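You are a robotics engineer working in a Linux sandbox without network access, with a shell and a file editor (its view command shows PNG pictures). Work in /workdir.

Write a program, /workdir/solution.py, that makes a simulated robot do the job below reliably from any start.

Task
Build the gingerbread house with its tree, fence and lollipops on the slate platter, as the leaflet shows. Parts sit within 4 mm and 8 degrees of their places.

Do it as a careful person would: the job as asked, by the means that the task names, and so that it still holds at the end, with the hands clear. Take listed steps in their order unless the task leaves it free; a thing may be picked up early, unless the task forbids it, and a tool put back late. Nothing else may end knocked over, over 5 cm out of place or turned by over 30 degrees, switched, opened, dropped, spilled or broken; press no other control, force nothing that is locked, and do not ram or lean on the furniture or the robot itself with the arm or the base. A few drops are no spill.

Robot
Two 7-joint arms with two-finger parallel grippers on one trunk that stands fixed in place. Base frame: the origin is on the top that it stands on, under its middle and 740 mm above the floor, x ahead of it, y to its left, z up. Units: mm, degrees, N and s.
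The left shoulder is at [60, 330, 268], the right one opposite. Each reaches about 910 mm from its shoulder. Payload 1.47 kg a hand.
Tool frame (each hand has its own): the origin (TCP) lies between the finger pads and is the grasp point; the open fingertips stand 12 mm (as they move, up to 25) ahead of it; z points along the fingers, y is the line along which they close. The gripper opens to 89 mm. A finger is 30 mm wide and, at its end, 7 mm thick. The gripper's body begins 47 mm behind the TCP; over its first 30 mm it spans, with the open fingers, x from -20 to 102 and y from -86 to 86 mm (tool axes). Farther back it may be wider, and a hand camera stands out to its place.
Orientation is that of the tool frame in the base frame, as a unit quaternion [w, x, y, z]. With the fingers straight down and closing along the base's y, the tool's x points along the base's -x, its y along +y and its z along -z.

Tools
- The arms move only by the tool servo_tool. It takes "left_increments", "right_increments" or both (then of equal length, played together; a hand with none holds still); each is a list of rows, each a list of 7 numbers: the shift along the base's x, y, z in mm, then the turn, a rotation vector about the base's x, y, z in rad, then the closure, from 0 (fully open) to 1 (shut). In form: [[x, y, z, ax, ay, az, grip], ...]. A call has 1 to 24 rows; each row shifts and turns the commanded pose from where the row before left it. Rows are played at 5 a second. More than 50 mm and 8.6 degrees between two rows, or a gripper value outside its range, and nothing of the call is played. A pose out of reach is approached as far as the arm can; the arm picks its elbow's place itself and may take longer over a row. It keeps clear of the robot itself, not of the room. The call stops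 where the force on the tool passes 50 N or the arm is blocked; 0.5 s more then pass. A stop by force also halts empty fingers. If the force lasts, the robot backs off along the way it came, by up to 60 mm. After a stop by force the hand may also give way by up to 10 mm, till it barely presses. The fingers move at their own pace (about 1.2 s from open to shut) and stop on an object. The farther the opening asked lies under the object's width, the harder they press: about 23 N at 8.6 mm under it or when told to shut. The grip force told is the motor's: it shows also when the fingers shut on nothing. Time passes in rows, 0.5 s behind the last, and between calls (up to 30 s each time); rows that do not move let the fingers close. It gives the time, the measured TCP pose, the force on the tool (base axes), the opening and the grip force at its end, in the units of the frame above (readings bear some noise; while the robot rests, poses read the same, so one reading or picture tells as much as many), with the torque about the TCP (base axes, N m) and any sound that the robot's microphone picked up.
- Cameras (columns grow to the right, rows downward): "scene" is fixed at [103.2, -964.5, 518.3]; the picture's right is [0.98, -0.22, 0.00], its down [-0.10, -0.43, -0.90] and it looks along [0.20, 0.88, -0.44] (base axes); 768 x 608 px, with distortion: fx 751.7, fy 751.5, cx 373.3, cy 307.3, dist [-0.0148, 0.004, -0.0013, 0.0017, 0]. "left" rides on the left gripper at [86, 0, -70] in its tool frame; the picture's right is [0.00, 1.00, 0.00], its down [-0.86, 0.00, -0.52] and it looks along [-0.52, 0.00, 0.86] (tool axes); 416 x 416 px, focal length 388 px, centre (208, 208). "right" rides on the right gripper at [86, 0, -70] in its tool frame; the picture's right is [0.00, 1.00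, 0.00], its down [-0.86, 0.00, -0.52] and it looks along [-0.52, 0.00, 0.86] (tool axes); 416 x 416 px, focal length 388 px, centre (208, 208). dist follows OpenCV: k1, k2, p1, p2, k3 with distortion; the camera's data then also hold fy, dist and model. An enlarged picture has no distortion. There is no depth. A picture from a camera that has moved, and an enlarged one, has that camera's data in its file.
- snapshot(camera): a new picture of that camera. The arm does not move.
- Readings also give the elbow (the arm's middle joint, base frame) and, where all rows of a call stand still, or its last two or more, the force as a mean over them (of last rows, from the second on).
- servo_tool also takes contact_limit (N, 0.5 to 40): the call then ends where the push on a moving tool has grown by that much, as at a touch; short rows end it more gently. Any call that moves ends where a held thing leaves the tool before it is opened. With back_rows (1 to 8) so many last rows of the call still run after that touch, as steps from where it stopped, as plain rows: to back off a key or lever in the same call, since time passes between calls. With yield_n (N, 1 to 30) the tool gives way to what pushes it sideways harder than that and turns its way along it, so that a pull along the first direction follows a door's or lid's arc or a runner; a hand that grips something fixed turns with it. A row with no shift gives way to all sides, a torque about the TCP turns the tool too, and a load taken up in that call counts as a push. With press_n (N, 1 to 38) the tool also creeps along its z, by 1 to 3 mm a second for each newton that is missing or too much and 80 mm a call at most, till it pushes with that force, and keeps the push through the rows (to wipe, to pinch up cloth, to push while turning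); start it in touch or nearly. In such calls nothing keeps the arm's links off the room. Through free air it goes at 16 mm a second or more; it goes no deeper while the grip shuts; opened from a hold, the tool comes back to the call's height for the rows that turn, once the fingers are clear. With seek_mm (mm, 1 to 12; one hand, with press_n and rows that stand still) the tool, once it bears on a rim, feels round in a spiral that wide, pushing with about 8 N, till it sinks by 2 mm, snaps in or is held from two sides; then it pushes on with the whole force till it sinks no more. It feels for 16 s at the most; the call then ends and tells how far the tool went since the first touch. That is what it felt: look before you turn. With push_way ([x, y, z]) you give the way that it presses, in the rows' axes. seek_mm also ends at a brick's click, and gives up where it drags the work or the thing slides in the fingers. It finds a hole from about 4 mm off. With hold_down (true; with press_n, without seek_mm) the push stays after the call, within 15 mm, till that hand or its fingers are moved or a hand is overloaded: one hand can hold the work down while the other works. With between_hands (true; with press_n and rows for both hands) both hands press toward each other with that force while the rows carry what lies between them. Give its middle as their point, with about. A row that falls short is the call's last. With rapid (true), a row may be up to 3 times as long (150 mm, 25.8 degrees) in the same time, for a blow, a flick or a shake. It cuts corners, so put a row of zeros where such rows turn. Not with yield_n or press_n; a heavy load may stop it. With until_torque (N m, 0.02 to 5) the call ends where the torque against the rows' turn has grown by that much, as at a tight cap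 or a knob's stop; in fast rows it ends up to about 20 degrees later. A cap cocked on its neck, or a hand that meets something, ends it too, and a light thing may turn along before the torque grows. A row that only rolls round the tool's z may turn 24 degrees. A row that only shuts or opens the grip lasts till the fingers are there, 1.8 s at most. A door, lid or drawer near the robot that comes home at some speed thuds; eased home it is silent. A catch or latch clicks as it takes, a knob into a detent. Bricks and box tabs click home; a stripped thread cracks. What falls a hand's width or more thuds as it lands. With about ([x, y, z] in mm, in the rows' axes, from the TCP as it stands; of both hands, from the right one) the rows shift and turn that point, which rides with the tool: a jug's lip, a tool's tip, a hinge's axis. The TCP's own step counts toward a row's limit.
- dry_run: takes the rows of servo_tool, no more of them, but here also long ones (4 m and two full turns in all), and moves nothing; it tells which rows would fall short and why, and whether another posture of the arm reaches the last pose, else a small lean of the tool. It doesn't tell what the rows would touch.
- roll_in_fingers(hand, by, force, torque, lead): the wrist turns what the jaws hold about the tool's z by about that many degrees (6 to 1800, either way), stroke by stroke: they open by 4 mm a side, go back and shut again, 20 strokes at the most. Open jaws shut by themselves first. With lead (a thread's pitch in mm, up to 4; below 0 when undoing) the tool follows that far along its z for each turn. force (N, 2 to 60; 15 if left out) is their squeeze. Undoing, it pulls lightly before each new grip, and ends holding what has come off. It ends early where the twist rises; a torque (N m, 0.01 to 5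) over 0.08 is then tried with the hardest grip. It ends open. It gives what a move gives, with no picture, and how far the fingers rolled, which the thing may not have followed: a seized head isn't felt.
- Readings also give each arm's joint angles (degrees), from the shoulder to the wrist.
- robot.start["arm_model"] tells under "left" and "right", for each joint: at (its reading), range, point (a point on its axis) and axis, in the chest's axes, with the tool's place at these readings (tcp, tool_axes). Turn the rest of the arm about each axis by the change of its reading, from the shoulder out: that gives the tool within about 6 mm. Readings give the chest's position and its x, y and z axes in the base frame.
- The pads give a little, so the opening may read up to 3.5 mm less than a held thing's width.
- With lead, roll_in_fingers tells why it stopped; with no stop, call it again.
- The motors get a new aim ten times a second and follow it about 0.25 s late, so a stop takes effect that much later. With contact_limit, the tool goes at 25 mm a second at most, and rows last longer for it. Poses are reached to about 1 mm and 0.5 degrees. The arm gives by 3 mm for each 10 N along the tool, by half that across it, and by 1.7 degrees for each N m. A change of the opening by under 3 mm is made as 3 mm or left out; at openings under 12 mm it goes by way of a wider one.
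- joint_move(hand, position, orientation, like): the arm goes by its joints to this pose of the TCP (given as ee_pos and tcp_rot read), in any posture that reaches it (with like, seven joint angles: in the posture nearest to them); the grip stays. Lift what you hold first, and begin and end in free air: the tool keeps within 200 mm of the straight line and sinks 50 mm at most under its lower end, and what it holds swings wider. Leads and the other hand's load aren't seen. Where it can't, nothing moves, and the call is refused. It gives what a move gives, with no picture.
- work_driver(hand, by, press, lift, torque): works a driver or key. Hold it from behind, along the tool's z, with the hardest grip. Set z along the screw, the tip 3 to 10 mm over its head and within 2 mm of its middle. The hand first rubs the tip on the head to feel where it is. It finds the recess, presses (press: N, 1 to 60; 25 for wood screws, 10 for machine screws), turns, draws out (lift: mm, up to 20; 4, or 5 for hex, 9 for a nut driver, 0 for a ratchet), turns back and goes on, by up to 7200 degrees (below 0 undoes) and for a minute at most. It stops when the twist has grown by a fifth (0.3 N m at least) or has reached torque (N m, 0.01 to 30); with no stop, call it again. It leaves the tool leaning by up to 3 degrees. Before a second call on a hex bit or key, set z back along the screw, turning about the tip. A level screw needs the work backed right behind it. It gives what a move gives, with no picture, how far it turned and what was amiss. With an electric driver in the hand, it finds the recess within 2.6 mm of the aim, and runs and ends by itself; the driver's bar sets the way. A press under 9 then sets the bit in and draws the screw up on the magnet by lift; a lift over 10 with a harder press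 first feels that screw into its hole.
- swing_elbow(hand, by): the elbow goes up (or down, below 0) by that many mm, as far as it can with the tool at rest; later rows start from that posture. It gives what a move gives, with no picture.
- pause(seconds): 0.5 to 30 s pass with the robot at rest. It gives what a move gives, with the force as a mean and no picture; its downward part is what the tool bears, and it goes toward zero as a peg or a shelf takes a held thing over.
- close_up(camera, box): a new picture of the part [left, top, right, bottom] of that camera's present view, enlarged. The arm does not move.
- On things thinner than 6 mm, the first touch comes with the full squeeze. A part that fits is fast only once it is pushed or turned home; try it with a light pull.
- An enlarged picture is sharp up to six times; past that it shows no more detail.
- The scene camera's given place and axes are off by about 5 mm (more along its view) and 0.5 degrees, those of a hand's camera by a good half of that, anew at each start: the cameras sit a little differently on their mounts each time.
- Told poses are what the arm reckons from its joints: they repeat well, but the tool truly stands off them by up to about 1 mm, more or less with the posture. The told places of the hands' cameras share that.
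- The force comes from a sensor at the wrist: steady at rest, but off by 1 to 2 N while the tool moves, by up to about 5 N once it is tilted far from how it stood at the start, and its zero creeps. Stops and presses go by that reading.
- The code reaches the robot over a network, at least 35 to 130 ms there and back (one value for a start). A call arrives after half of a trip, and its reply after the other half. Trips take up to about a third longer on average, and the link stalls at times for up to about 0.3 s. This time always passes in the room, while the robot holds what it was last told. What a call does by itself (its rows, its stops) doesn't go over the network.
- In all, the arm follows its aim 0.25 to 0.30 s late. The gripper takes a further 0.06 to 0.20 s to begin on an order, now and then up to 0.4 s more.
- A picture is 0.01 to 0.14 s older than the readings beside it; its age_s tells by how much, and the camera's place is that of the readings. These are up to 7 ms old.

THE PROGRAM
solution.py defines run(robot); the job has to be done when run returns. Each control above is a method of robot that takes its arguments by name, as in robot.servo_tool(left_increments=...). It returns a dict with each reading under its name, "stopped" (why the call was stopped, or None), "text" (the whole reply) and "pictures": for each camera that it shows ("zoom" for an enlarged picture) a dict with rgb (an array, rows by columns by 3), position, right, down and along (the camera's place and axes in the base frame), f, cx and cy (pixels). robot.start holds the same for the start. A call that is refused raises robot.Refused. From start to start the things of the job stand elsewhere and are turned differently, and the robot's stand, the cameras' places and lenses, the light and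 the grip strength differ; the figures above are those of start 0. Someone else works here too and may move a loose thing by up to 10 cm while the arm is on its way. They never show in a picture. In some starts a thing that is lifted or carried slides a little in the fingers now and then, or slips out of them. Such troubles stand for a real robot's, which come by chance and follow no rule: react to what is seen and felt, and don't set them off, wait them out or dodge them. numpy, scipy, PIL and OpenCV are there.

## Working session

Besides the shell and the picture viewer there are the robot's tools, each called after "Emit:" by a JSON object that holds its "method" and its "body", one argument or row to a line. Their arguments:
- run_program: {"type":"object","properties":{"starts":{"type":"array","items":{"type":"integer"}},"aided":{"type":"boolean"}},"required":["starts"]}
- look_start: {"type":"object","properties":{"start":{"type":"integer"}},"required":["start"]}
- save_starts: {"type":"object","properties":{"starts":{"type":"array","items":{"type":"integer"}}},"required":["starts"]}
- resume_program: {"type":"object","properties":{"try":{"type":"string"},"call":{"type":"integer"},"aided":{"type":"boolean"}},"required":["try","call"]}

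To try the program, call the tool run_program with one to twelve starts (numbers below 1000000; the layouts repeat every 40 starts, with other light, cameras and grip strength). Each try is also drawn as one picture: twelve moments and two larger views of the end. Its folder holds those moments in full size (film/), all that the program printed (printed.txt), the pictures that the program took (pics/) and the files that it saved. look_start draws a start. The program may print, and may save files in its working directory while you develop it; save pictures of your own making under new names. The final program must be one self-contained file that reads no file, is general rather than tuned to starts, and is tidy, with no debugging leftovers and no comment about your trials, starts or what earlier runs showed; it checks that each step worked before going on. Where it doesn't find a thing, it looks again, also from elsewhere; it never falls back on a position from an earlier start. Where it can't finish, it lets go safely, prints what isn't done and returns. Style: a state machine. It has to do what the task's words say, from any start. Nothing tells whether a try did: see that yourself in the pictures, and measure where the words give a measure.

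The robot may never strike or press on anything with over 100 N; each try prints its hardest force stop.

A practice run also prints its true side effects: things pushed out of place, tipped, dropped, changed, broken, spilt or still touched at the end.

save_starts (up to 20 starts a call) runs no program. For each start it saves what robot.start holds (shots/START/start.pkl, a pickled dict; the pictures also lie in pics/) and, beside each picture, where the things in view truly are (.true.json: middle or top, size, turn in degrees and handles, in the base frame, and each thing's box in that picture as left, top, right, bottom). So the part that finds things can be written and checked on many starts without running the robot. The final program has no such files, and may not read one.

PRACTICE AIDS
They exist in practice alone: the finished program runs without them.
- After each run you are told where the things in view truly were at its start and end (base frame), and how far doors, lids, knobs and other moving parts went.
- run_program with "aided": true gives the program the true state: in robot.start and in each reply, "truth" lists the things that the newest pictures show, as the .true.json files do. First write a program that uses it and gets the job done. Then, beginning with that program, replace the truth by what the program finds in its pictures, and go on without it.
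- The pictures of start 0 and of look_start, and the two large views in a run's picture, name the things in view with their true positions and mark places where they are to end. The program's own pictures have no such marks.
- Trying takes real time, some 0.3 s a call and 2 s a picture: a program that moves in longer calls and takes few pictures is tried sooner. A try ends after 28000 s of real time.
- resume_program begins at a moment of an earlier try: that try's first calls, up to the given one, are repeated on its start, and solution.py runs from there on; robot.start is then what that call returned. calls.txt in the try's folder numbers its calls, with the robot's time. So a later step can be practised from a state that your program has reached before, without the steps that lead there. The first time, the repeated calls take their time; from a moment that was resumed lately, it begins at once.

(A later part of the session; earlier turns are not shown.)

```bash
cd /workdir/dev; grep -n "" ../runs/051_start142/notes.txt | awk '$2>=616 && $2<=720' | cut -c1-190 | head -50; cat src/07_fit.py
```

```text
164: 616 1196    fit#97 [126, 127, 128, 129] P m0.17/117 [ 0.3 -0.3] 
165: 616 1196    fit#98 [126, 127, 128, 129] wall ra m0.80/109 [-0.3 -0.8  0. ] [ 0.  0. -0.] 
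166: 616 1196    fit#99 [126, 127, 128, 129] garden  m0.00/0 [0. 0. 0.] [0. 0. 0.] 
167: 616 1196    fallen#100 back gable None m0.50 cpu 3
168: 616 1196 search  cpu 70
169: 616 1196 PRINT back gable: no part is in sight and in reach
170: 628 1226 REFUSED joint_move it found no way there; nothing moved
171: 629 1226 REFUSED joint_move it found no way there; nothing moved
172: 640 1246    fit#101 [130, 131, 132, 133] P m0.75/370 [ 1.  -0.4] 
173: 640 1246    fit#102 [130, 131, 132, 133] wall ra m0.90/479 [0.3 0.2 0. ] [0.  0.  0.1] 
174: 640 1246    fit#103 [130, 131, 132, 133] garden  m0.87/58 [ 0.4 -0.2  0. ] [-0.  0.  0.] 
175: 640 1246    fallen#104 back gable None m0.50 cpu 3
176: 679 1325    fit#105 [140, 141, 142, 143] P m0.85/2228 [-1.9  0.9] 
177: 679 1325    fit#106 [140, 141, 142, 143] wall ra m0.93/388 [-0.9  1.4 -0. ] [-0.   0.  -0.1] 
178: 679 1325    fit#107 [140, 141, 142, 143] garden  m0.84/382 [-0.5 -0.8  0. ] [ 0.  0. -0.] 
179: 679 1325    fallen#108 back gable (array([ 413.4, -265.1,   56.1]), array([-1., -0.,  0.]), array([ 0., -0.,  1.])) m0.85 cpu 3
180: 679 1325 search  cpu 30
181: 679 1325 == left roof left cost 2.6 width 16 
182: 687 1344    fit#109 [144] roof m0.92/175 [ 1.7 -0.5  0. ] [0.3 0.1 0.1] 
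183: 690 1351 pick open 16.0 squeeze 3.9 cpu 0
184: 693 1358    low carry n 21 fall mean 49 max 93 astray 23
185: 698 1363    fit#110 [145, 146] P m0.87/206 [-0.1 -0. ] | roof m0.70/267 [-1.6  0.1  1.3] [0.2 0.6 0.1] 
186: 703 1369    fit#111 [147, 148] P m0.86/222 [0.1 0.1] | roof m0.73/259 [-0.1  0.3 -0.1] [ 0.1 -0.2  0. ] 
187: 708 1376    fit#112 [149, 150] P m0.83/239 [0.  0.1] | roof m0.68/204 [-0.2  0.   0.3] [ 0.3 -1.6  0.1] 
188: 708 1376 insert open 16.0 squeeze 3.0 misfit 0.5 1.6 cpu 3
189: 714 1385    fit#113 [151, 152] P m0.87/304 [-0.   0.4] | roof m0.75/263 [ 0.4 -0.1  1.1] [-0.3  0.7 -0.1] 
190: 714 1385 check  misfit 1.5 1.4 cpu 0
191: 714 1385 == right roof right cost 3.9 width 16 
# ----------------------------------------------------------------------------- fitting models to views


def ramp(value, zero, one):
    return np.clip((value - zero) / (one - zero), 0, 1)


def shades(rgb, cast=(0, 0, 0)):
    """Brightness, redness and yellowness of colours, with the camera's tone curve and colour cast undone."""
    r, g, b = np.moveaxis(np.log((rgb + 6) / (330 - rgb)), -1, 0)
    return np.array([(r + g + b) / 3 - cast[0], r - g - cast[1], g - b - cast[2]])


def boundary(colour, inner, outer):
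    """How well two shades, just inside and just outside an outline, suit a thing of this colour."""
    (light, red, yellow), (light_out, red_out, yellow_out) = inner, outer
    lighter, warmer = light - light_out, red + yellow - red_out - yellow_out
    if colour == "biscuit":
        return ramp(red, 0.55, 0.78) * ramp(red - red_out, 0.1, 0.42)
    if colour == "candy":
        return ramp(red - yellow, 0.15, 0.45) * ramp(yellow, -0.3, -0.1) * ramp(red - yellow - red_out + yellow_out, 0.1, 0.4)
    if colour == "wood":
        return ramp(red, 0.2, 0.35) * ramp(red, 1.25, 1.0) * ramp(warmer, 0.05, 0.28)
    if colour == "gumdrop":
        return ramp(red, -0.2, -0.5) * ramp(red_out - red, 0.12, 0.5)
    if colour == "slate":
        return ramp(red + yellow, 0.55, 0.25) * ramp(-lighter, 0.3, 0.9) * ramp(-warmer, 0.05, 0.25)
    tint = np.abs(red) + np.abs(yellow)
    on_dark = ramp(tint, 0.65, 0.35) * ramp(lighter, 0.2, 0.8)
    on_wood = ramp(tint, 0.65, 0.35) * ramp(-warmer, 0.08, 0.28) * ramp(lighter, -1.5, -0.8)
    shaded = 0.8 * ramp(tint, 0.95, 0.7) * ramp(-lighter, 0.13, 0.4) * ramp(-lighter, 2.6, 1.9)
    return {"icing": on_dark, "paper": on_wood, "white": np.max([on_dark, on_wood, shaded], axis=0)}[colour]


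def outline(edges, pose, eye):
    """The points of a model's edges that lie on its outline from an eye, and their outward normals."""
    centres = apply(pose, edges[:, :3])
    across = np.cross(edges[:, 3:6] @ pose[:3, :3].T, unit(eye - centres))
    facing = dot(unit(across), edges[:, 6:9] @ pose[:3, :3].T)
    sharp = np.linalg.norm(across, axis=1) > 0.25
    points, normals = [], []
    for sign in (-1, 1):
        keep = sharp & (sign * facing >= edges[:, 9] - 0.02)
        normals.append(sign * unit(across[keep]))
        points.append(centres[keep] + edges[keep, 10:] * normals[-1])
    return np.vstack(points), np.vstack(normals)


def open_outline(view, thing, colour, things):
    """The part of a thing's outline that a view shows against something of another colour."""
    eye = view.pose[:3, 3]
    points, normals = outline(thing.model.edges[colour], thing.pose, eye)
    keep = view.frames(view.project(points), 6)
    points, normals = points[keep], normals[keep]
    beside = points + 0.8 * normals
    keep = ~hidden(eye, beside, things + view.fingers, view.robot)
    if colour == "biscuit":
        biscuits = [t for t in things if colour in t.model.edges]
        keep &= ~strikes(beside + 0.7 * normals, unit(beside - eye), np.full(len(points), 500.0), biscuits)
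    return points[keep], normals[keep]


def edge_offsets(view, colour, points, normals, reach):
    """How far out along its normal each outline point is really seen, and how surely."""
    pixel = np.median(np.linalg.norm(points - view.pose[:3, 3], axis=1)) / view.f
    step = max(pixel / 2, 0.15)
    count = int(reach / step) + 5
    offsets = step * np.arange(-count, count + 1)
    line = view.colours(points[:, None] + offsets[:, None] * normals[:, None])
    inner, outer = (line[:, :-8] + line[:, 1:-7]) / 2, (line[:, 7:-1] + line[:, 8:]) / 2
    slope = np.maximum(dot(line[:, 5:-3] - line[:, 3:-5], unit(outer - inner)), 0)
    suits = boundary(colour, shades(inner, view.arm.cast), shades(outer, view.arm.cast))
    peaks = (slope[:, 1:-1] >= slope[:, :-2]) & (slope[:, 1:-1] > slope[:, 2:])
    nearness = np.exp(-0.5 * (offsets[5:-5] / reach) ** 2)
    merit = peaks * suits[:, 1:-1] * slope[:, 1:-1] ** 0.3 * nearness
    rows, best = np.arange(len(points)), merit.argmax(1) + 1
    before, at, after = (slope[rows, best + i] for i in (-1, 0, 1))
    fraction = np.clip(0.5 * (after - before) / np.maximum(2 * at - before - after, 1e-6), -0.5, 0.5)
    return offsets[best + 4] + step * fraction, suits[rows, best] * (merit.max(1) > 0), pixel


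def displaced(pose, centre, axes, change):
    """A pose shifted along and turned about axes through a centre."""
    rotation = Rotation.from_rotvec(axes @ change[3:]).as_matrix()
    return frame(rotation @ pose[:3, :3], centre + rotation @ (pose[:3, 3] - centre) + axes @ change[:3])


class Doubt:
    """How far a pose may be off, along and about axes through a centre (by default its origin).

    With colours, only the edges of these colours are to settle it.
    """

    def __init__(self, shifts, turns, axes=np.eye(3), centre=None, colours=None):
        self.axes, self.centre, self.colours = axes, centre, colours
        self.spread = np.concatenate([np.broadcast_to(shifts, 3), np.radians(np.broadcast_to(turns, 3))])

    def effect(self, points, normals, centre):
        return np.hstack([normals @ self.axes, np.cross(points - centre, normals) @ self.axes])


RESTING = Doubt((8, 8, 0.2), (0.1, 0.1, 6))
FREE = Doubt(8, 12)
ARM_PLAY = Doubt(0.6, 0.1)
NO_PLAY = Doubt(0.01, 0.01)
MOUNT_PLAY = Doubt(2.5, 0.35)
GOOD_MATCH = 0.5
SURE_MATCH = 0.7


class Fit:
    """Moves the doubted things till their outlines meet the edges in the views.

    match: for each, the share of its open outline that met an edge; seen: that outline's point count.
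    With calibrate, the cameras' mounts are corrected too.
    """

    def __init__(self, views, doubts, things, reach=6.0, play=ARM_PLAY, calibrate=False):
        self.views, self.doubts, self.play = views, doubts, play
        self.things = [*doubts, *(t for t in things if t not in doubts)]
        self.mounts = {view.arm: view.arm.correction for view in views}
        self.anchors = {thing: (thing.pose, thing.pose[:3, 3] if doubt.centre is None else doubt.centre)
                        for thing, doubt in doubts.items()}
        unknowns = {**doubts, **dict.fromkeys(views, play),
                    **dict.fromkeys(self.mounts, MOUNT_PLAY if calibrate else NO_PLAY)}
        self.slots = {key: slice(6 * i, 6 * i + 6) for i, key in enumerate(unknowns)}
        self.prior = np.concatenate([doubt.spread for doubt in unknowns.values()]) ** -2.0
        self.change = np.zeros(len(self.prior))
        self.update()
        for span in (reach, reach, 0.6 * reach, 0.4 * reach, 1.5, 1.5):
            self.improve(max(span, 1.5))
        for view in views:
            if calibrate:
                view.arm.correction, view.arm.calibrated = self.mount(view.arm), True
            view.pose = view.told @ view.arm.correction

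    def mount(self, arm):
        return self.mounts[arm] @ displaced(np.eye(4), np.zeros(3), np.eye(3), self.change[self.slots[arm]])

    def update(self):
        for thing, (pose, centre) in self.anchors.items():
            thing.pose = displaced(pose, centre, self.doubts[thing].axes, self.change[self.slots[thing]])
        for view in self.views:
            pose = view.told @ self.mount(view.arm)
            view.pose = displaced(pose, pose[:3, 3], np.eye(3), self.change[self.slots[view]])

    def improve(self, reach):
        """One round: finds the edges near the outlines and solves for the changes, robustly."""
        found = [(np.zeros((0, len(self.prior))), *np.zeros((4, 0)))]
        for view, (number, thing) in itertools.product(self.views, enumerate(self.doubts)):
            for colour in self.doubts[thing].colours or thing.model.edges:
                points, normals = open_outline(view, thing, colour, self.things)
                if len(points):
                    offsets, sureness, pixel = edge_offsets(view, colour, points, normals, reach)
                    eye, effect = view.pose[:3, 3], np.zeros((len(points), len(self.prior)))
                    effect[:, self.slots[thing]] = self.doubts[thing].effect(points, normals, self.anchors[thing][1])
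                    effect[:, self.slots[view]] = -self.play.effect(points, normals, eye)
                    effect[:, self.slots[view.arm]] = -Doubt(1, 1, view.pose[:3, :3]).effect(points, normals, eye)
                    found.append((effect, offsets, sureness, np.full(len(points), 0.35 + 0.4 * pixel),
                                  np.full(len(points), number)))
        effect, offsets, sureness, noise, owner = map(np.concatenate, zip(*found))
        step = np.zeros(len(self.prior))
        for tolerance in np.array([1.0, 0.5, 0.3, 0.2]) * reach:
            misses = (offsets - effect @ step) / np.maximum(noise, tolerance)
            weighted = effect.T * (sureness / (1 + misses ** 2) ** 2 / (2 * noise) ** 2)
            information = weighted @ effect + np.diag(self.prior)
            step = np.linalg.solve(information, weighted @ offsets - self.prior * self.change)
        self.change += step
        self.update()
        met = (sureness > 0.2) & (np.abs(offsets - effect @ step) < 1.5 * noise)
        self.seen = {thing: int((owner == i).sum()) for i, thing in enumerate(self.doubts)}
        self.match = {thing: met[owner == i].sum() / (self.seen[thing] + 3) for i, thing in enumerate(self.doubts)}
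        self.poses = {thing: thing.pose for thing in self.doubts}


def best_fit(views, doubts, things, part, guesses):
    """Fits the doubted things with the part as it is thought to be, turned over, or as guessed; the best fit stays."""
    def merit(fit):
        return (fit.match[part] - 0.3) * fit.seen[part]

    before, best = {thing: thing.pose for thing in doubts}, None
    likely = [part.pose @ flip for flip in look_alikes(part.kind)] if part.upset else [part.pose]
    for count, guess in enumerate(likely + guesses, 1):
        for thing, pose in {**before, part: guess}.items():
            thing.pose = pose
        fit = Fit(views, doubts, things)
        if best is None or merit(fit) > merit(best) + 3 + 0.15 * abs(merit(best)):
            best = fit
        if best.match[part] > SURE_MATCH and count >= len(likely):
            break
    for thing, pose in best.poses.items():
        thing.pose = pose
    return best


def stem_signs(view, points, across):
    """How much the view looks like a lollipop's stem at points: plain, with an edge on either flank."""
    _, red, yellow = shades(view.colours(points), view.arm.cast)
    flanks = []
    for side in (-1, 1):
        inner, outer = (shades(view.colours(points + side * out * across)) for out in (1.75, 2.75))
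        flanks.append(ramp(np.linalg.norm((inner - outer).T * (1, 2, 2), axis=-1).T, 0.1, 0.5))
    return ramp(np.abs(red) + np.abs(yellow), 1.15, 0.85) * np.minimum(*flanks) - 0.15


def aim_stem(views, lollipop, ways, things, trust=0.0):
    """Turns a lollipop about its ball till its stem lies the likeliest of the ways.

    Tells how many mm more of the stem the views show that way than any clearly different way.
    The way that it lay before is credited with trust mm.
    """
    ball, others = lollipop.pose[:3, 3], [thing for thing in things if thing is not lollipop]
    stems = ball + ways[:, None] * np.arange(BALL_RADIUS + 2, STEM_LENGTH - 1)[:, None]
    stem = -lollipop.pose[:3, 2]
    shown = trust * ramp(angle_between(ways, stem), 9, 3)
    for view in views:
        eye = view.pose[:3, 3]
        across = np.cross(ways, unit(eye - ball))
        screens = np.vstack([view.robot, (*ball, BALL_RADIUS)])
        clear = ~hidden(eye, stems.reshape(-1, 3), others + view.fingers, screens).reshape(len(ways), -1)
        signs = clear * view.frames(view.project(stems)) * stem_signs(view, stems, unit(across)[:, None])
        shown += np.linalg.norm(across, axis=1) * signs.sum(1)
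    alike = angle_between(ways, ways[np.argmax(shown)]) < 8
    best = unit((alike * np.exp(shown - shown.max())) @ ways)
    lollipop.pose = frame(turn(np.cross(stem, best), angle_between(stem, best))[:3, :3] @ lollipop.pose[:3, :3], ball)
    return shown.max() - shown[~alike].max(initial=0)


def fit_held(views, arm, doubts, things, trust=0.0):
    """Fits what a hand holds, which may have slid and swung between the pads. Tells whether that is sure."""
    part, pads = arm.held, arm.pads()
    axes, centre = pads[:3, :3], pads[:3, 3]
    slips = [shift(z=7), shift(-7), shift(7)]
    if part.kind == "lollipop":
        doubt = Doubt((3, 1, 4), 0.01, axes, colours=["candy"])
    else:
        doubt = Doubt((3, 1, 4), (2, 5, 3), axes, centre)
        swings = [turn(Y, side * swing) for swing in (10, 20, 32, 45, 60) for side in (-1, 1)]
        slips = swings[:2] + slips + swings[2:]
    fit = best_fit(views, {**doubts, part: doubt}, things, part, [pads @ slip @ inverse(pads) @ part.pose for slip in slips])
    if min(fit.match.values()) < GOOD_MATCH or part.kind != "lollipop":
        return min(fit.match.values()) >= GOOD_MATCH
    ways = [axes @ turn(Y, swing)[:3, :3] @ unit(side * Y - arm.grip[:3, 2])
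            for swing in range(-45, 46) for side in np.linspace(-0.06, 0.06, 7)]
    return aim_stem(views, part, np.array(ways), things, trust) > 6
```

```bash
cd /workdir/dev; cat src/10_stock.py; sed -n 150,256p src/08_find.py
```

```text
# ----------------------------------------------------------------------------- keeping track

OVERVIEW = {"left": [(200, 110), (440, 90)], "right": [(200, -190), (440, -200), (440, -500), (210, -520)]}
NUDGED = Doubt((1.5, 1.5, 0.2), (0.1, 0.1, 0.5))


def spread_out(points, spacing):
    """The points, in their order, that lie no nearer than the spacing to an earlier kept one."""
    kept = []
    for point in points:
        if all(np.linalg.norm(point - other) > spacing for other in kept):
            kept.append(point)
    return kept


def colour_cast(views):
    """How much redder and yellower than it is a camera's views show the table between the arms."""
    points = np.insert(np.mgrid[100:300:10, -300:300:10].reshape(2, -1).T, 2, 0, axis=1)
    seen = [shades(view.colours(points[None])[0, view.frames(view.project(points))]) for view in views]
    return np.array([0, *(np.median(np.hstack(seen)[1:], axis=1) - TABLE_TINT)])


def clutter(views, things):
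    """A thing that stands wherever most views show neither the bare table, nor a known thing, nor the wide floor."""
    grid = np.mgrid[90:620:8, -640:340:8].T
    points = np.insert(grid.reshape(-1, 2), 2, 0, axis=1)
    votes = 100 * (np.min([thing.distance(points) for thing in things], axis=0) < 20)
    for view in views:
        (light, *tints), framed = shades_at(view, points)
        plain = (np.abs(np.transpose(tints) - TABLE_TINT).max(1) < 0.17) & (light > view.table[0] - 1.5)
        votes += framed * ~hidden(view.pose[:3, 3], points, things + view.fingers, view.robot) * (2 * plain - 1)
    marked = cv2.erode((votes <= 0).reshape(grid.shape[:2]).astype(np.uint8), np.ones((2, 2)))
    _, patches = cv2.connectedComponents(marked)
    marked[np.bincount(patches.ravel())[patches] > 500] = 0
    return Thing("clutter", np.eye(4), model=Model(Clutter(Footprint(marked, grid[0, 0], 8))))


class Table:
    """What is known to be on the table, and the looking that tells it."""

    def __init__(self, rig):
        self.rig = rig
        self.things = [Thing("trunk", np.eye(4))]
        self.things += [Thing("arm foot", shift(*arm.shoulder[:2])) for arm in rig.arms.values()]
        # Till the leaflet has been seen, the arms keep out of the far side's lower part.
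        self.unseen = [Thing("leaflet", shift(420, y) @ turn(Y, LEAFLET_LEAN)) for y in (-100, -400)]
        self.clutter = []
        self.sides = itertools.cycle([(-65, 65, 0), (-100, 35, -30), (100, -35, 30)])

    def of(self, kind):
        return [thing for thing in self.things if thing.kind == kind]

    @property
    def platter(self):
        return self.of("platter")[0]

    def parts(self):
        """The known parts of the kit that no hand holds."""
        return [thing for thing in self.obstacles() if thing.kind in KIT]

    def obstacles(self):
        held = [arm.held for arm in self.rig.arms.values()]
        return [thing for thing in self.things if thing not in held] + self.unseen + self.clutter

    def missing(self):
        return KIT - collections.Counter(thing.kind for thing in self.things)

    def picture(self, arm, target=None, radius=None):
        """A view from where the arm stands; with a target, enlarged to a radius round it."""
        self.rig.rest()
        if radius is None:
            reply = self.rig.robot.snapshot(camera=arm.side)
        else:
            p = apply(inverse(arm.tool @ CAMERA_MOUNT), target)
            half = int(np.clip(FOCAL_LENGTH * radius / max(p[2], 1), 35, PICTURE_SIZE / 2))
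            column, row = np.clip(PICTURE_SIZE / 2 + FOCAL_LENGTH * p[:2] / max(p[2], 1), half, PICTURE_SIZE - half)
            box = [int(column) - half, int(row) - half, int(column) + half, int(row) + half]
            reply = self.rig.robot.close_up(camera=arm.side, box=box)
        return View(next(iter(reply["pictures"].values())), arm, self.rig.arms.values())

    def visit(self, arms, points, options, sweep=(0, 0, 0)):
        """Takes one of the arms to the best viewpoint among (cost, tool pose) options. Tells which, or None.

        Room is left for the other arm to move by sweep.
        """
        things = self.obstacles()
        for _ in range(2):
            plans = {}
            for arm in arms:
                other, others = self.rig.other(arm), self.rig.other_volume(arm)
                others = np.vstack([others, others + (*sweep, 0)]) if any(sweep) else others
                plans[arm] = plan_view(arm, points, options, things, others, other.volume(hand_spheres(other.opening)))
            arm = min(arms, key=lambda a: plans[a][0])
            if plans[arm][1] is None:
                break
            try:
                self.rig.travel(arm, plans[arm][1], things)
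                return arm
            except NoWay:
                continue
        return None

    def look(self, target, distance, azimuth, elevation, arms=None):
        """A list of one view of a target, from about the given direction; empty where there is no way."""
        arms = arms or [arm for arm in self.rig.arms.values() if arm.held is None]
        options = [(abs(a) / 50 + abs(e) / 30, aiming(target, distance, azimuth + a, min(elevation + e, 90)))
                   for a in range(-80, 81, 20) for e in (-12, 0, 12, 24)]
        arm = self.visit(arms, target[None] + 30 * Z, options)
        return [self.picture(arm)] if arm else []

    def look_round(self, spot, distance):
        """Views of a spot from above and from three sides; other sides each time."""
        views, azimuths = self.look(spot, distance + 60, 0, 90), next(self.sides)
        for azimuth in azimuths:
            views += self.look(spot, distance, azimuth, 50)
        return views

    def overview(self, attempt):
        """Views of the whole table from above; each further attempt takes them from elsewhere."""
        views, offset = [], 50 * min(attempt, 1) * heading(140 * attempt)[:2]
        for side, spots in OVERVIEW.items():
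            arm = self.rig.arms[side]
            self.rig.park(self.rig.other(arm), self.obstacles())
            for x, y in np.add(spots, offset):
                options = [(abs(a) / 20 + lean / 10, aiming((x, y, 0), 490, a, 90 - lean))
                           for a in (0, -20, 20) for lean in ((0, 5) if x < 300 else (5, 10))]
                if self.visit([arm], np.array([[x, y, 200.0]]), options):
                    views.append(self.picture(arm))
            self.rig.park(arm, self.obstacles())
            own = [view for view in views if view.arm is arm]
            if own and not arm.calibrated:
                arm.cast = colour_cast(own)
        return views

    def seek(self, views, patterns, region=TABLE):
        """Adds the things of the best fitting pattern to the known ones, and tells them."""
        found = find(views, patterns, self.things, region) or []
        self.things += found
        return found

    def calibrate(self, views):
        """Learns how the cameras sit on their mounts, from views of the platter from both sides."""
        centre = self.platter.middle
        for arm in self.rig.arms.values():
            views += self.look(centre, 290, -70, 65, [arm]) + self.look(centre, 290, 70, 65, [arm])
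            self.rig.park(arm, self.obstacles())
        for reach in (16.0, 10.0, 8.0):
            Fit(views, {self.platter: RESTING}, self.things, reach, calibrate=True)

    def seek_rack(self, views, kind):
        """Finds a rack with its biscuits, and makes sure of them from two more sides. Tells whether it did."""
        pattern = rack_pattern(kind, list(zip(PACKING[kind], CHANNELS)))
        found = self.seek(views, [pattern])
        if found:
            centre = found[0].pose[:3, 3] + 30 * Z
            views += self.look(centre, 330, -35, 55) + self.look(centre, 330, 35, 55)
            self.things = [thing for thing in self.things if thing not in found]
            if not self.seek(views, [pattern], (centre[:2] - 25, centre[:2] + 25)):
                self.things += found
        return bool(found)

    def seek_lying(self, views):
        """Seeks the missing parts where they may lie level: on the table, the candy stick also on its rest."""
        for kind in list(self.missing().elements()):
            supports = (6, 0) if kind == "candy stick" else (0,)
            found = self.seek(views, [lying_pattern(kind, support) for support in supports])
            if found and kind == "candy stick" and found[0].pose[2, 3] > 9 and not self.of("stick rest"):
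                pose = found[0].pose
                self.things.append(Thing("stick rest", shift(*pose[:2, 3]) @ turn(Z, bearing(pose[:3, 2]))))

    def inland(self, point):
        """How far a point lies within the ring of things that stand on the table: beyond it, the floor may begin."""
        corners = np.vstack([apply(thing.pose, list(itertools.product(*zip(thing.model.low, thing.model.high))))
                             for thing in self.things if thing.kind not in KIT])
        ring = cv2.convexHull(corners[corners[:, 2] < 5, :2].astype(np.float32))
        return cv2.pointPolygonTest(ring, (float(point[0]), float(point[1])), True)

    def free_spots(self, near):
        """A few bare spots near a point with much room round them."""
        spots = np.array([(*spot, 15) for spot in itertools.product(range(150, 560, 15), range(-580, 200, 15))
                          if self.inland(spot) > 40])
        room = np.min([thing.distance(spots) for thing in self.obstacles()], axis=0)
        merit = np.minimum(room, 110) - 0.1 * np.linalg.norm(spots - near, axis=1)
        return spread_out([spots[i, :2] for i in np.argsort(-merit) if room[i] > 45], 70)[:5]

    def refit(self, views, part, others={}):
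        """Fits a part that is thought to be at rest where it was. Tells the Fit; a poor one changes nothing."""
        before = {thing: thing.pose for thing in (*others, part)}
        doubt, guesses = Doubt(1.5, 3), []
        if part.kind == "lollipop" and part.base is self.platter:
            hole = part.pose @ shift(z=MOUND_HEIGHT / 2 - STEM_LENGTH)
            doubt = Doubt(0.4, 8, centre=hole[:3, 3], colours=["candy"])
            guesses = [hole @ turn(heading(a), 9) @ inverse(hole) @ part.pose for a in (0, 120, 240)]
        elif part.model.is_biscuit:
            guesses = [part.pose @ turn(X, lean) for lean in (-11, 11)]
        fit = best_fit(views, {**others, part: doubt}, self.things, part, guesses)
        if fit.match[part] < GOOD_MATCH or fit.seen[part] < 40:
            for thing, pose in before.items():
                thing.pose = pose
        return fit

    def refit_base(self, views, base):
        """Checks the platter or a rack against the views, and finds it anew if it has been moved."""
        before, riders = base.pose, [(thing.kind, thing.offset) for thing in self.things if thing.base is base]
        fit = Fit(views, {base: NUDGED}, self.things)
        if fit.match[base] < GOOD_MATCH or (riders and base is not self.platter):
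            base.pose = before
        if fit.seen[base] > 150 and fit.match[base] < 0.35:
            rest = [thing for thing in self.things if base not in (thing, thing.base)]
            found = find(views, [platter_pattern() if base is self.platter else rack_pattern(base.kind, riders)], rest)
            base.pose = found[0].pose if found else before

    def refit_part(self, views, part):
        """Checks a part against the views: it is forgotten if it is gone, and serves no step if it has shifted."""
        before = part.pose
        fit = self.refit(views, part)
        if fit.seen[part] > 60 and fit.match[part] < 0.35:
            self.things.remove(part)
        elif part.step and in_place(part, self.platter.pose @ part.step.pose):
            part.pose = before
        else:
            part.step = None

    def take_stock(self, spot, distance=350):
        """Looks round a spot, checks the known things there and seeks the missing parts there."""
        views = self.look_round(np.append(spot[:2], 30), distance)
        for base in [self.platter, *(rack for kind in PACKING for rack in self.of(kind))]:
            self.refit_base(views, base)
        for part in sorted(self.parts(), key=lambda part: -part.middle[2]):
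            if not (part.step and covered(part, self.things)):
                self.refit_part(views, part)
        kinds = list(self.missing())
        while kinds:
            finds = [find_fallen(views, kind, self.things, (spot[:2] - 160, spot[:2] + 160)) for kind in kinds]
            self.things += filter(None, [max(finds, key=lambda found: found[0])[1]])
            kinds = [part.kind for _, part in finds if part and part.kind in self.missing()]

    def hunt(self, attempt):
        """Seeks the missing parts all over the table, with a closer look wherever their colour shows."""
        views = self.overview(attempt)
        self.seek_lying(views)
        for kind in self.missing():
            seeds = Stains(views, kind, self.things).seeds(TABLE, 20)
            nearest = np.argsort(np.linalg.norm(seeds - self.platter.middle, axis=1))
            for spot in spread_out(seeds[nearest], 120)[:5]:
                if kind in self.missing():
                    self.take_stock(spot)
    def __init__(self, views, kind, known):
        self.views, self.maps = views, []
        self.colour = MODELS[kind].colour
        screens = [thing for thing in known if thing.kind in KIT or thing.kind == "trunk"]
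        leaflets = [thing for thing in known if thing.kind == "leaflet"]
        cells = PICTURE_SIZE // self.CELL
        pixels = (np.mgrid[:cells, :cells].T.reshape(-1, 2) + 0.5) * self.CELL - 0.5
        icing = cv2.getStructuringElement(cv2.MORPH_ELLIPSE, (11, 11) if self.colour == "biscuit" else (3, 3))
        for view in views:
            eye, rays = view.pose[:3, 3], apply(view.pose, 800 * np.insert((pixels - view.centre) / view.f, 2, 1, axis=1))
            taken, printed = (cv2.resize(cv2.dilate(mask.reshape(cells, cells).astype(np.uint8), np.ones((3, 3))),
                                         (PICTURE_SIZE, PICTURE_SIZE), interpolation=cv2.INTER_NEAREST)
                              for mask in (hidden(eye, rays, screens + view.fingers, view.robot),
                                           hidden(eye, rays, leaflets, view.robot)))
            stained = boundary(self.colour, view.shades, view.table).astype(np.float32)
            stained = cv2.morphologyEx(cv2.medianBlur(stained, 3), cv2.MORPH_CLOSE, icing)
            self.maps.append(cv2.GaussianBlur(np.where(taken, 0.3 * stained - 0.3, (2 - 0.6 * printed) * stained - 1), (0, 0), 1.0))

    def votes(self, points, normals=None):
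        """For each point, the mean over the views that frame it: from 1, stained, to -1, surely not.

        Given the normals of rows of points in a plane, a view counts less the more edge-on it sees them.
        """
        total, count = np.zeros((2, *points.shape[:-1]), np.float32)
        for view, stains in zip(self.views, self.maps):
            pixels = view.project(points)
            column, row = np.moveaxis(np.clip(pixels + 0.5, 0, PICTURE_SIZE - 1).astype(int), -1, 0)
            framed = view.frames(pixels)
            facing = 1 if normals is None else 0.2 + np.abs(dot(normals, unit(points[:, 0] - view.pose[:3, 3])))[:, None]
            total += facing * framed * stains[row, column]
            count += framed
        return total / (count + 0.3)

    def seeds(self, region, height):
        """The points of a region, up to a height, where the part may be."""
        grid = np.mgrid[(*(slice(low, high, 5.0) for low, high in zip(*region)), slice(4, height, 5.0))]
        points = grid.reshape(3, -1).T
        return points[self.votes(points) > 0.3]


def breed_poses(stains, model, seeds, count):
    """Distinct poses, evolved from random ones at the seeds, in which a model best fills the stains."""
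    random = np.random.default_rng(0)
    body = model.filling(48)
    middle = body.mean(0)

    def merit(turns, centres):
        points = (body - middle) @ turns.transpose(0, 2, 1) + centres[:, None]
        votes = stains.votes(points, turns[:, :, 1] if model.is_biscuit else None)
        return votes.mean(1) + 0.1 * np.minimum(points[..., 2].min(1), 0)

    size = 16000
    tilts = Rotation.from_rotvec(random.normal(size=(size, 3)) * random.choice([0.1, 0.4, 1.5], (size, 1)))
    turns = spin(Z, random.uniform(0, 2 * np.pi, size)) @ tilts.as_matrix() @ spin(X, random.choice([-1, 0, 1], size) * np.pi / 2)
    centres = random.choice(seeds, size) - dot(turns, random.choice(body - middle, size)[:, None]) / 2
    merits = merit(turns, centres)
    for scale, kept in zip(np.geomspace(1, 0.12, 18), np.geomspace(400, 60, 18).astype(int)):
        best = np.argsort(-merits)[:kept]
        steps = scale * random.normal(size=(2, 10, kept, 3)) * np.minimum(np.arange(10), 1)[:, None, None]
        turns = Rotation.from_rotvec(0.2 * steps[0].reshape(-1, 3)).as_matrix() @ np.tile(turns[best], (10, 1, 1))
        centres = (centres[best] + 5 * steps[1]).reshape(-1, 3)
        merits = merit(turns, centres)
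        winners = merits.reshape(10, kept).argmax(0) * kept + np.arange(kept)
        turns, centres, merits = turns[winners], centres[winners], merits[winners]
    poses = []
    for i in np.argsort(-merits):
        pose = frame(turns[i], centres[i] - turns[i] @ middle)
        cloud = apply(pose, body)
        if len(poses) < count and all(model.distance(apply(inverse(other), cloud)).max() > 4 for other in poses):
            poses.append(pose)
    return poses


def lay_flat(views, part, known):
    """Where a part seems to lie on the bare table, fits it as lying exactly so."""
    if not part.model.is_biscuit:
        part.pose = z_along(part.pose[:3, 2], part.pose[:3, 3])
    elif part.pose[2, 1] < 0 and part.kind != "roof":
        part.pose = part.pose @ turn(Z, 180)
    flat = lying(part.kind)
    flat = shift(*part.pose[:2, 3]) @ turn(Z, bearing(part.pose[:3, 2]) - bearing(flat[:3, 2])) @ flat
    distance, angle = gap(flat, part.pose)
    if distance < 3.5 and angle < 4.5:
        part.pose = flat
        Fit(views, {part: RESTING}, known, 3.0)


def find_fallen(views, kind, known, region):
    """The match and a part in whatever pose it came to rest in within a region; the part may be None."""
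    stains = Stains(views, kind, known)
    seeds = stains.seeds(region, 130)
    most, best = GOOD_MATCH, None
    if not len(seeds):
        return most, best
    flips = look_alikes(kind)
    for pose in (pose @ flip for pose in breed_poses(stains, MODELS[kind], seeds, 10 // len(flips)) for flip in flips):
        part = Thing(kind, pose)
        if kind == "lollipop":
            ways = unit(np.random.default_rng(0).normal(size=(3000, 3)))
            aim_stem(views, part, ways[pose[2, 3] + STEM_LENGTH * ways[:, 2] > -4], known)
        for reach in (6.0, 3.0):
            fit = Fit(views, {part: Doubt(4, 6, centre=part.middle)}, known, reach)
        if fit.match[part] > most and fit.seen[part] > 60 and not clashes(part, known):
            most, best = fit.match[part], part
    if best is not None:
        lay_flat(views, best, known)
    return most, best
```

```bash
cd /workdir/dev; grep -n "== right lolli" ../runs/051_start92/notes.txt; awk '/== right lolli/{p=1} p' ../runs/051_start92/notes.txt | cut -c1-150 | grep -v "wall ra\|garden " | head -75
```

```text
137: 487  825 == right lollipop right cost 4.6 width 19 
 487  825 == right lollipop right cost 4.6 width 19 
 494  836    fit#69 [123] lollipo m0.90/66 [ 1.6  0.2 -0.1] [-0.1 -0.   0.6] 
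 497  843 pick open 18.5 squeeze 3.8 cpu 0
 501  854    low carry n 19 fall mean 40 max 59 astray 14
 507  862    fit#70 [124, 125] P m0.92/323 [0.5 1.1] | lollipo m0.78/85 [0.3 1.3 0.7] [-0.  0.  0.] 
 507  862    stem margin 1.8 turned 5.9
 512  874    fit#71 [124, 125, 126] P m0.91/396 [0.7 1. ] | lollipo m0.78/123 [0.  1.5 0.6] [-0. -0.  0.] 
 512  874    stem margin 15.2 turned 1.6
 517  879    fit#72 [127, 128] P m0.89/186 [-0.1  0.5] | lollipo m0.79/72 [-0.1  0.4  0.5] [-0. -0. -0.] 
 517  879    stem margin 1.6 turned 0.2
 521  891    fit#73 [127, 128, 129] P m0.89/388 [0.2 0.1] | lollipo m0.80/113 [-0.5  0.6  0.5] [-0. -0. -0.] 
 521  891    stem margin 3.6 turned 1.6
 523  894    fit#74 [127, 128, 129, 130] P m0.90/591 [ 0.3 -0.1] | lollipo m0.84/160 [-0.5  0.8  0.4] [-0. -0. -0.] 
 523  894    stem margin 5.5 turned 2.3
 523  894 align  cpu 12
 523  894 PRINT right lollipop: the part or the platter is not seen as expected
 537  913    fit#75 [131, 132, 133] P m0.93/904 [ 0.8 -0.4] 
 542  934    low carry n 47 fall mean 65 max 76 astray 71
 549  943    fit#78 [134, 135] P m0.84/333 [-1.5 -0. ] | lollipo m0.79/63 [ 0.7 -1.1 -0.2] [-0. -0. -0.] 
 549  943    stem margin 1.7 turned 3.8
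 551  946    fit#79 [134, 135, 136] P m0.85/409 [-1.3 -0. ] | lollipo m0.76/92 [ 0.7 -1.2 -0.1] [-0. -0. -0.] 
 551  946    stem margin 5.6 turned 3.8
 553  949    fit#80 [134, 135, 136, 137] P m0.85/480 [-1.1 -0.2] | lollipo m0.76/117 [ 0.6 -1.2  0.3] [-0. -0. -0.] 
 553  949    stem margin 8.9 turned 3.9
 558  955    fit#81 [138, 139] P m0.88/301 [-0.1  0.2] | lollipo m0.72/66 [ 0.6  0.1 -1.2] [ 0. -0.  0.] 
 558  955    stem margin 1.1 turned 0.6
 562  963    fit#82 [138, 139, 140] P m0.86/433 [0.2 0.2] | lollipo m0.73/64 [ 0.6  0.2 -0.7] [ 0. -0.  0.] 
 562  963    stem margin 4.1 turned 3.4
 564  967    fit#83 [138, 139, 140, 141] P m0.87/562 [0.3 0.2] | lollipo m0.73/64 [ 1.1  0.1 -1.2] [ 0. -0.  0.] 
 564  967    stem margin 4.2 turned 3.3
 564  967 align  cpu 11
 564  967 PRINT right lollipop: the part or the platter is not seen as expected
 570  978    fit#84 [142] P m0.89/327 [0.8 0.1] 
 575  998    low carry n 47 fall mean 78 max 112 astray 444
 585 1014    fit#87 [143, 144] P m0.88/361 [-0.5  0.9] | lollipo m0.87/79 [-0.4  1.3 -0.3] [ 0.  0. -0.] 
 585 1014    stem margin 2.2 turned 4.3
 589 1026    fit#88 [143, 144, 145] P m0.88/433 [-0.4  0.7] | lollipo m0.85/121 [-0.6  1.5 -0.5] [ 0.  0. -0.] 
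 589 1026    stem margin 15.8 turned 4.0
 594 1031    fit#89 [146, 147] P m0.84/192 [-0.   0.4] | lollipo m0.69/72 [ 0. -0.  0.] [ 0.  0. -0.] 
 594 1031    stem margin 1.6 turned 0.3
 598 1044    fit#90 [146, 147, 148] P m0.87/395 [0.2 0.1] | lollipo m0.78/113 [0.  0.2 0.2] [-0. -0.  0.] 
 598 1044    stem margin 3.6 turned 1.7
 600 1047    fit#91 [146, 147, 148, 149] P m0.89/597 [ 0.4 -0. ] | lollipo m0.80/157 [-0.1  0.3  0.1] [-0. -0. -0.] 
 600 1047    stem margin 5.4 turned 2.4
 600 1047 align  cpu 13
 600 1047 PRINT right lollipop: the part or the platter is not seen as expected
 614 1070    fit#92 [150, 151, 152] P m0.89/1003 [ 0.6 -0.7] 
 618 1080    low carry n 9 fall mean 48 max 63 astray 27
 624 1089    fit#95 [153, 154] P m0.90/258 [-0.5  0.5] | lollipo m0.93/83 [-0.   0.2 -0.5] [0. 0. 0.] 
 624 1089    stem margin 1.9 turned 0.5
 628 1097    fit#96 [153, 154, 155] P m0.88/333 [-0.5  0.3] | lollipo m0.84/123 [-0.2  0.2 -0.6] [ 0.  0. -0.] 
 628 1097    stem margin 13.3 turned 0.3
 633 1102    fit#97 [156, 157] P m0.86/197 [-0.5  0.5] | lollipo m0.79/65 [ 0.1 -0.2  0.5] [ 0. -0. -0.] 
 633 1102    stem margin 1.4 turned 0.4
 637 1113    fit#98 [156, 157, 158] P m0.90/398 [-0.   0.3] | lollipo m0.92/106 [-0.2 -0.1  0.6] [ 0. -0.  0.] 
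 637 1113    stem margin 5.3 turned 1.6
 639 1121    fit#99 [156, 157, 158, 159] P m0.90/598 [0.2 0.3] | lollipo m0.94/147 [-0.2  0.2  0.6] [-0. -0. -0.] 
 639 1121    stem margin 4.8 turned 2.4
 639 1121 align  cpu 15
 639 1121 PRINT right lollipop: the part or the platter is not seen as expected
 653 1142    fit#100 [160, 161, 162] P m0.94/900 [ 0.9 -0.3] 
 657 1150    low carry n 7 fall mean 58 max 62 astray 84
 664 1160    fit#103 [163, 164] P m0.88/347 [-0.9  0.7] | lollipo m0.86/82 [0.  0.2 0.6] [-0.  0.  0.] 
 664 1160    stem margin 14.0 turned 1.9
 669 1164    fit#104 [165, 166] P m0.89/329 [0.  0.3] | lollipo m0.85/81 [ 0.4 -0.3  0.5] [ 0.  0. -0.] 
 669 1164    stem margin 3.4 turned 1.4
 673 1178    fit#105 [165, 166, 167] P m0.86/433 [ 0.2 -0. ] | lollipo m0.87/129 [ 0.3 -0.1  0.2] [ 0.  0. -0.] 
 673 1178    stem margin 10.4 turned 2.9
 678 1182    fit#106 [168, 169] P m0.81/221 [-0.3  0.4] | lollipo m0.91/86 [ 0.5 -0.2 -0. ] [-0. -0. -0.] 
 678 1182    stem margin 2.6 turned 1.0
 682 1194    fit#107 [168, 169, 170] P m0.87/425 [-0.   0.1] | lollipo m0.88/129 [0.2 0.2 0. ] [-0.  0.  0.] 
 682 1194    stem margin 21.8 turned 0.5
 682 1194 align  cpu 11
 687 1202    fit#108 [171, 172] P m0.84/294 [-0.1  0.1] | lollipo m0.87/82 [-0.1 -0.4  0.1] [ 0. -0.  0.] 
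 687 1202    stem margin 18.4 turned 0.6
```

```bash
cd /workdir/dev; cat vf.py; python3 vf.py 051_start92 0.8 4 71 74
```

```text
from lib import *
# vf.py RUN SCALE COLS fit numbers...
D=load(sys.argv[1]); rig=mkrig(D); ims=[]
for n in map(int,sys.argv[4:]):
    F=D['fits'][n]; T=[Thing(k,p) for k,p in F['things']]
    for i,p in zip(F['views'],F['poses']):
        v=mkview(D,i,rig); v.pose=p
        ims.append(draw(v,T[:F["n"]],T,float(sys.argv[2]),'#%d %d %s'%(n,i,v.name)))
sheet(ims,int(sys.argv[3]))
```

View /workdir/dev/m1.png

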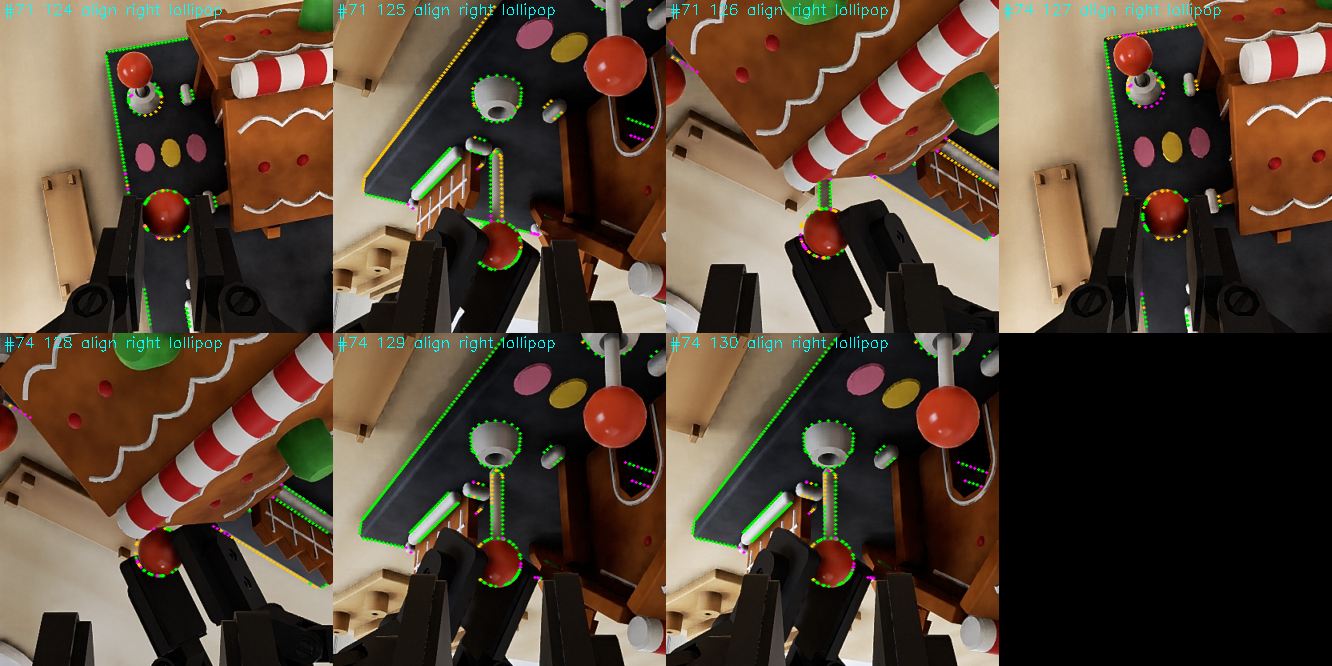

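```bash
cd /workdir/dev; awk '/== left lolli/{p=1} p' ../runs/051_start97/notes.txt | cut -c1-150 | grep -v "wall ra\|garden " | head -70; echo; awk '/== right roof/{p=1} /== candy/{p=0} p' ../runs/051_start95/notes.txt | cut -c1-150 | grep -v "wall ra\|garden "
```

```text
 405  757 == left lollipop right cost 1.6 width 19 
 411  771    fit#53 [104] lollipo m0.97/92 [-0.3  0.9  0. ] [0.1 0.  0.3] 
 414  779 pick open 18.4 squeeze 2.7 cpu 0
 418  789    low carry n 31 fall mean 48 max 70 astray 69
 423  795    fit#54 [105, 106] P m0.86/433 [ 0.4 -0.5] | lollipo m0.74/62 [-0.2 -0.2  0.5] [ 0. -0.  0.] 
 423  795    stem margin 17.0 turned 0.3
 424  797 PRINT left lollipop: the part has left the fingers
 442  829    fit#55 [107, 108, 109, 110] P m0.90/1477 [0.1 0.2] 
 442  829    fit#58 [107, 108, 109, 110] lollipo m0.91/371 [ 0.1 -0.2 -0. ] [-0.   0.  -0.5] 
 442  829    fallen#59 lollipop (array([153.1,  14.4,   6.6]), array([-0.9,  0.3,  0. ]), array([0.3, 0.9, 0.2])) m0.93 cpu 4
 442  829 == left lollipop right cost 1.6 width 19 
 447  844    fit#60 [111] lollipo m0.92/82 [ 0.3 -0.   0. ] [-0.1  0.  -0.2] 
 450  852 pick open 18.4 squeeze 3.0 cpu 0
 454  862    low carry n 19 fall mean 31 max 53 astray 63
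 459  868    fit#61 [112, 113] P m0.88/361 [-0.3 -0.3] | lollipo m0.72/61 [ 2.1 -0.  -1.1] [-0. -0. -0.] 
 459  868    stem margin 12.2 turned 1.2
 464  873    fit#62 [114, 115] P m0.87/347 [0. 0.] | lollipo m0.74/67 [ 0.8  0.1 -1.2] [ 0. -0.  0.] 
 464  873    stem margin 12.8 turned 1.4
 469  878    fit#63 [116, 117] P m0.87/341 [0. 0.] | lollipo m0.71/62 [0.2 0.6 0.1] [-0.  0.  0.] 
 469  878    stem margin 12.4 turned 1.3
 474  882    fit#64 [118, 119] P m0.83/345 [-0.1  0. ] | lollipo m0.69/62 [-0.   0.2 -0.1] [ 0.  0. -0.] 
 474  882    stem margin 12.4 turned 1.6
 479  888    fit#65 [120, 121] P m0.84/364 [ 0.1 -0.2] | lollipo m0.63/64 [-0.2 -0.1  0.7] [ 0. -0.  0.] 
 479  888    stem margin 19.0 turned 1.2
 484  894    fit#66 [122, 123] P m0.80/378 [-0.2 -0. ] | lollipo m0.72/64 [-0.1 -0.3 -0.4] [-0. -0.  0.] 
 484  894    stem margin 16.7 turned 0.1
 489  900    fit#67 [124, 125] P m0.80/378 [-0. -0.] | lollipo m0.70/64 [ 0.3 -0.1  0. ] [ 0.  0. -0.] 
 489  900    stem margin 14.1 turned 0.8
 489  900 insert open 18.4 squeeze 2.1 misfit 13.5 1.0 cpu 3
 489  900 PRINT left lollipop: the part did not go home
 503  925    fit#68 [126, 127, 128] P m0.82/1016 [0.  0.3] 
 507  934    low carry n 9 fall mean 45 max 60 astray 49
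 512  940    fit#71 [129, 130] P m0.85/350 [ 0.2 -0.2] | lollipo m0.74/70 [ 0.6  0.3 -0.1] [ 0. -0.  0.] 
 512  940    stem margin 14.0 turned 4.2
 517  945    fit#72 [131, 132] P m0.84/291 [-0.  0.] | lollipo m0.73/71 [-0.5 -0.1  0.1] [0. 0. 0.] 
 517  945    stem margin 15.0 turned 0.7
 522  952    fit#73 [133, 134] P m0.86/268 [0.1 0.1] | lollipo m0.68/66 [ 0.9  0.5 -0.6] [ 0. -0.  0.] 
 522  952    stem margin 3.3 turned 1.6
 527  962    fit#74 [133, 134, 135] P m0.85/377 [-0.1  0. ] | lollipo m0.70/107 [-0.7  0.6  0.9] [ 0.  0. -0.] 
 527  962    stem margin 4.1 turned 16.8
 531  971    fit#75 [133, 134, 135, 136] P m0.83/436 [-0.2 -0.1] | lollipo m0.75/143 [-0.8  0.5  0.7] [-0.  0.  0.] 
 531  971    stem margin 1.1 turned 16.4
 531  971 insert open 17.9 squeeze 2.5 misfit 1.2 0.4 cpu 7
 531  971 PRINT left lollipop: the part or the platter is not seen as expected
 550 1005    fit#76 [137, 138, 139, 140] P m0.82/1236 [-0.2  0.2] 
 554 1015    low carry n 9 fall mean 36 max 52 astray 15
 559 1022    fit#79 [141, 142] P m0.89/385 [ 0.2 -0.1] | lollipo m0.65/54 [-0.5  0.1  0.7] [-0. -0. -0.] 
 559 1022    stem margin 5.0 turned 11.9
 564 1031    fit#80 [141, 142, 143] P m0.91/468 [ 0.1 -0. ] | lollipo m0.63/98 [-0.7  0.2  0.5] [-0. -0. -0.] 
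 564 1031    stem margin 13.0 turned 15.4
 569 1037    fit#81 [144, 145] P m0.87/291 [0.2 0.4] | lollipo m0.62/77 [0.1 1.5 0.1] [-0.  0. -0.] 
 569 1037    stem margin 12.0 turned 2.8
 574 1043    fit#82 [146, 147] P m0.93/268 [-0.2 -0.5] | lollipo m0.60/77 [-0.9 -0.5 -0.4] [-0.  0.  0.] 
 574 1043    stem margin 11.1 turned 1.2
 579 1051    fit#83 [148, 149] P m0.93/259 [-0.1  0.2] | lollipo m0.69/77 [ 0.7  0.1 -0.1] [0. 0. 0.] 
 579 1051    stem margin 15.4 turned 2.2
 579 1051 insert open 17.6 squeeze 1.3 misfit 1.6 2.3 cpu 1
 587 1061    fit#84 [150, 151] P m0.86/434 [ 0.1 -0.1] | lollipo m0.06/114 [ 2.2  0.3 -0.1] [-0.8  6.2  0.1] 
 590 1067    fit#85 [150, 151, 152] P m0.80/714 [ 0.3 -0.1] | lollipo m0.06/172 [ 2.2  0.1 -0.1] [-0.3  6.3 -0. ] 
 594 1075    fit#86 [150, 151, 152, 153] P m0.82/919 [ 0.2 -0. ] | lollipo m0.03/232 [ 2.2 -0.1 -0.1] [ 0.2  6.3 -0.1] 
 594 1075 check  misfit 0.0 0.0 TRUE tilt [] cpu 5
 594 1075 PRINT left lollipop: the part does not sit right
 614 1115    fit#87 [154, 155, 156, 157] P m0.87/1492 [0.6 0. ] 
 614 1115    fit#90 [154, 155, 156, 157] lollipo m0.03/236 [-1.8  0.1 -0.1] [-0.2 -5.1 -0.1] 
 614 1115    fallen#91 lollipop (array([273.8, -15. ,  12.8]), array([ 0.9, -0.4,  0. ]), array([-0.4, -0.9, -0.2])) m0.96 cpu 5
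 614 1115 search  cpu 11
 614 1115 == left lollipop right cost 2.2 width 19 
 619 1131    fit#92 [158] lollipo m0.91/96 [-0.2  0.7 -0. ] [-0.  -0.   1.1] 
 622 1139 pick open 18.4 squeeze 2.2 cpu 0
 626 1152    low carry n 28 fall mean 73 max 100 astray 54

 221  423 == right roof left cost 4.0 width 16 
 227  434    fit#28 [59] roof m0.97/175 [-1.2 -0.4 -0.1] [ 0.4  0.  -0.1] 
 230  441 pick open 15.5 squeeze 3.7 cpu 0
 234  451    low carry n 31 fall mean 48 max 93 astray 13
 243  472    fit#29 [60, 61] P m0.75/406 [-0.3  0.5] | roof m0.63/247 [-0.3  0.3  0.9] [1.2 1.  0.5] 
 248  480    fit#30 [62, 63] P m0.74/413 [ 0.3 -0. ] | roof m0.78/230 [-0.8 -0.   0.2] [-0.4 -1.3  0.2] 
 248  480 align  cpu 14
 253  487    fit#31 [64, 65] P m0.85/327 [ 0.1 -0.2] | roof m0.74/172 [-0.6 -0.5  0.7] [ 0.4 -1.7 -0.8] 
 253  487 insert open 15.5 squeeze 3.8 misfit 0.9 1.7 cpu 0
 259  494    fit#32 [66, 67] P m0.90/438 [ 0.4 -0.1] | roof m0.90/244 [-2.1  0.7  0.2] [ 1.  -0.2 -0.3] 
 262  497    fit#33 [66, 67, 68] P m0.89/974 [-0.2  0.1] | roof m0.82/358 [-0.3  0.   0.2] [ 0.2 -0.1 -0. ] 
 267  506    fit#34 [66, 67, 68, 69] P m0.90/1333 [0.1 0.1] | roof m0.83/456 [ 0.1 -0.  -0.1] [-0. -0. -0.] 
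 267  506 check  misfit 3.6 0.5 cpu 3
 267  506 PRINT right roof: the part does not sit right
 281  538    fit#35 [70, 71, 72, 73] P m0.90/2175 [ 0.4 -0. ] 
 281  538 == right roof right cost 2.2 width 16 
 285  549    fit#38 [74] roof m0.91/97 [ 0.7 -0.4 -0.1] [ 0.1 -0.1 -0.5] 
 288  556 pick open 15.8 squeeze 5.1 cpu 0
 292  568    low carry n 22 fall mean 65 max 92 astray 34
 298  576    fit#39 [75, 76] P m0.76/315 [-0.4  0.4] | roof m0.59/258 [-1.1  0.5  2.7] [ 1.9 -1.1  1. ] 
 303  583    fit#40 [77, 78] P m0.74/305 [ 0.2 -0.1] | roof m0.65/221 [ 0.  -0.3 -1.1] [-1.3 -1.  -0.3] 
 308  590    fit#41 [79, 80] P m0.73/298 [-0.  0.] | roof m0.64/220 [ 0.  -0.2 -0.2] [-0.5 -0.3 -0.6] 
 308  590 align  cpu 12
 313  600    fit#42 [81, 82] P m0.67/259 [-0.1 -0. ] | roof m0.74/169 [-0.1 -0.2  0.9] [ 0.3 -2.8 -0. ] 
 313  600 insert open 15.8 squeeze 5.5 misfit 1.1 3.0 cpu 0
 319  606    fit#43 [83, 84] P m0.86/389 [ 0.1 -0.2] | roof m0.82/245 [-0.6 -0.2  0.4] [ 2.2 -0.8 -0.3] 
 319  606 check  misfit 1.3 0.9 cpu 0
```

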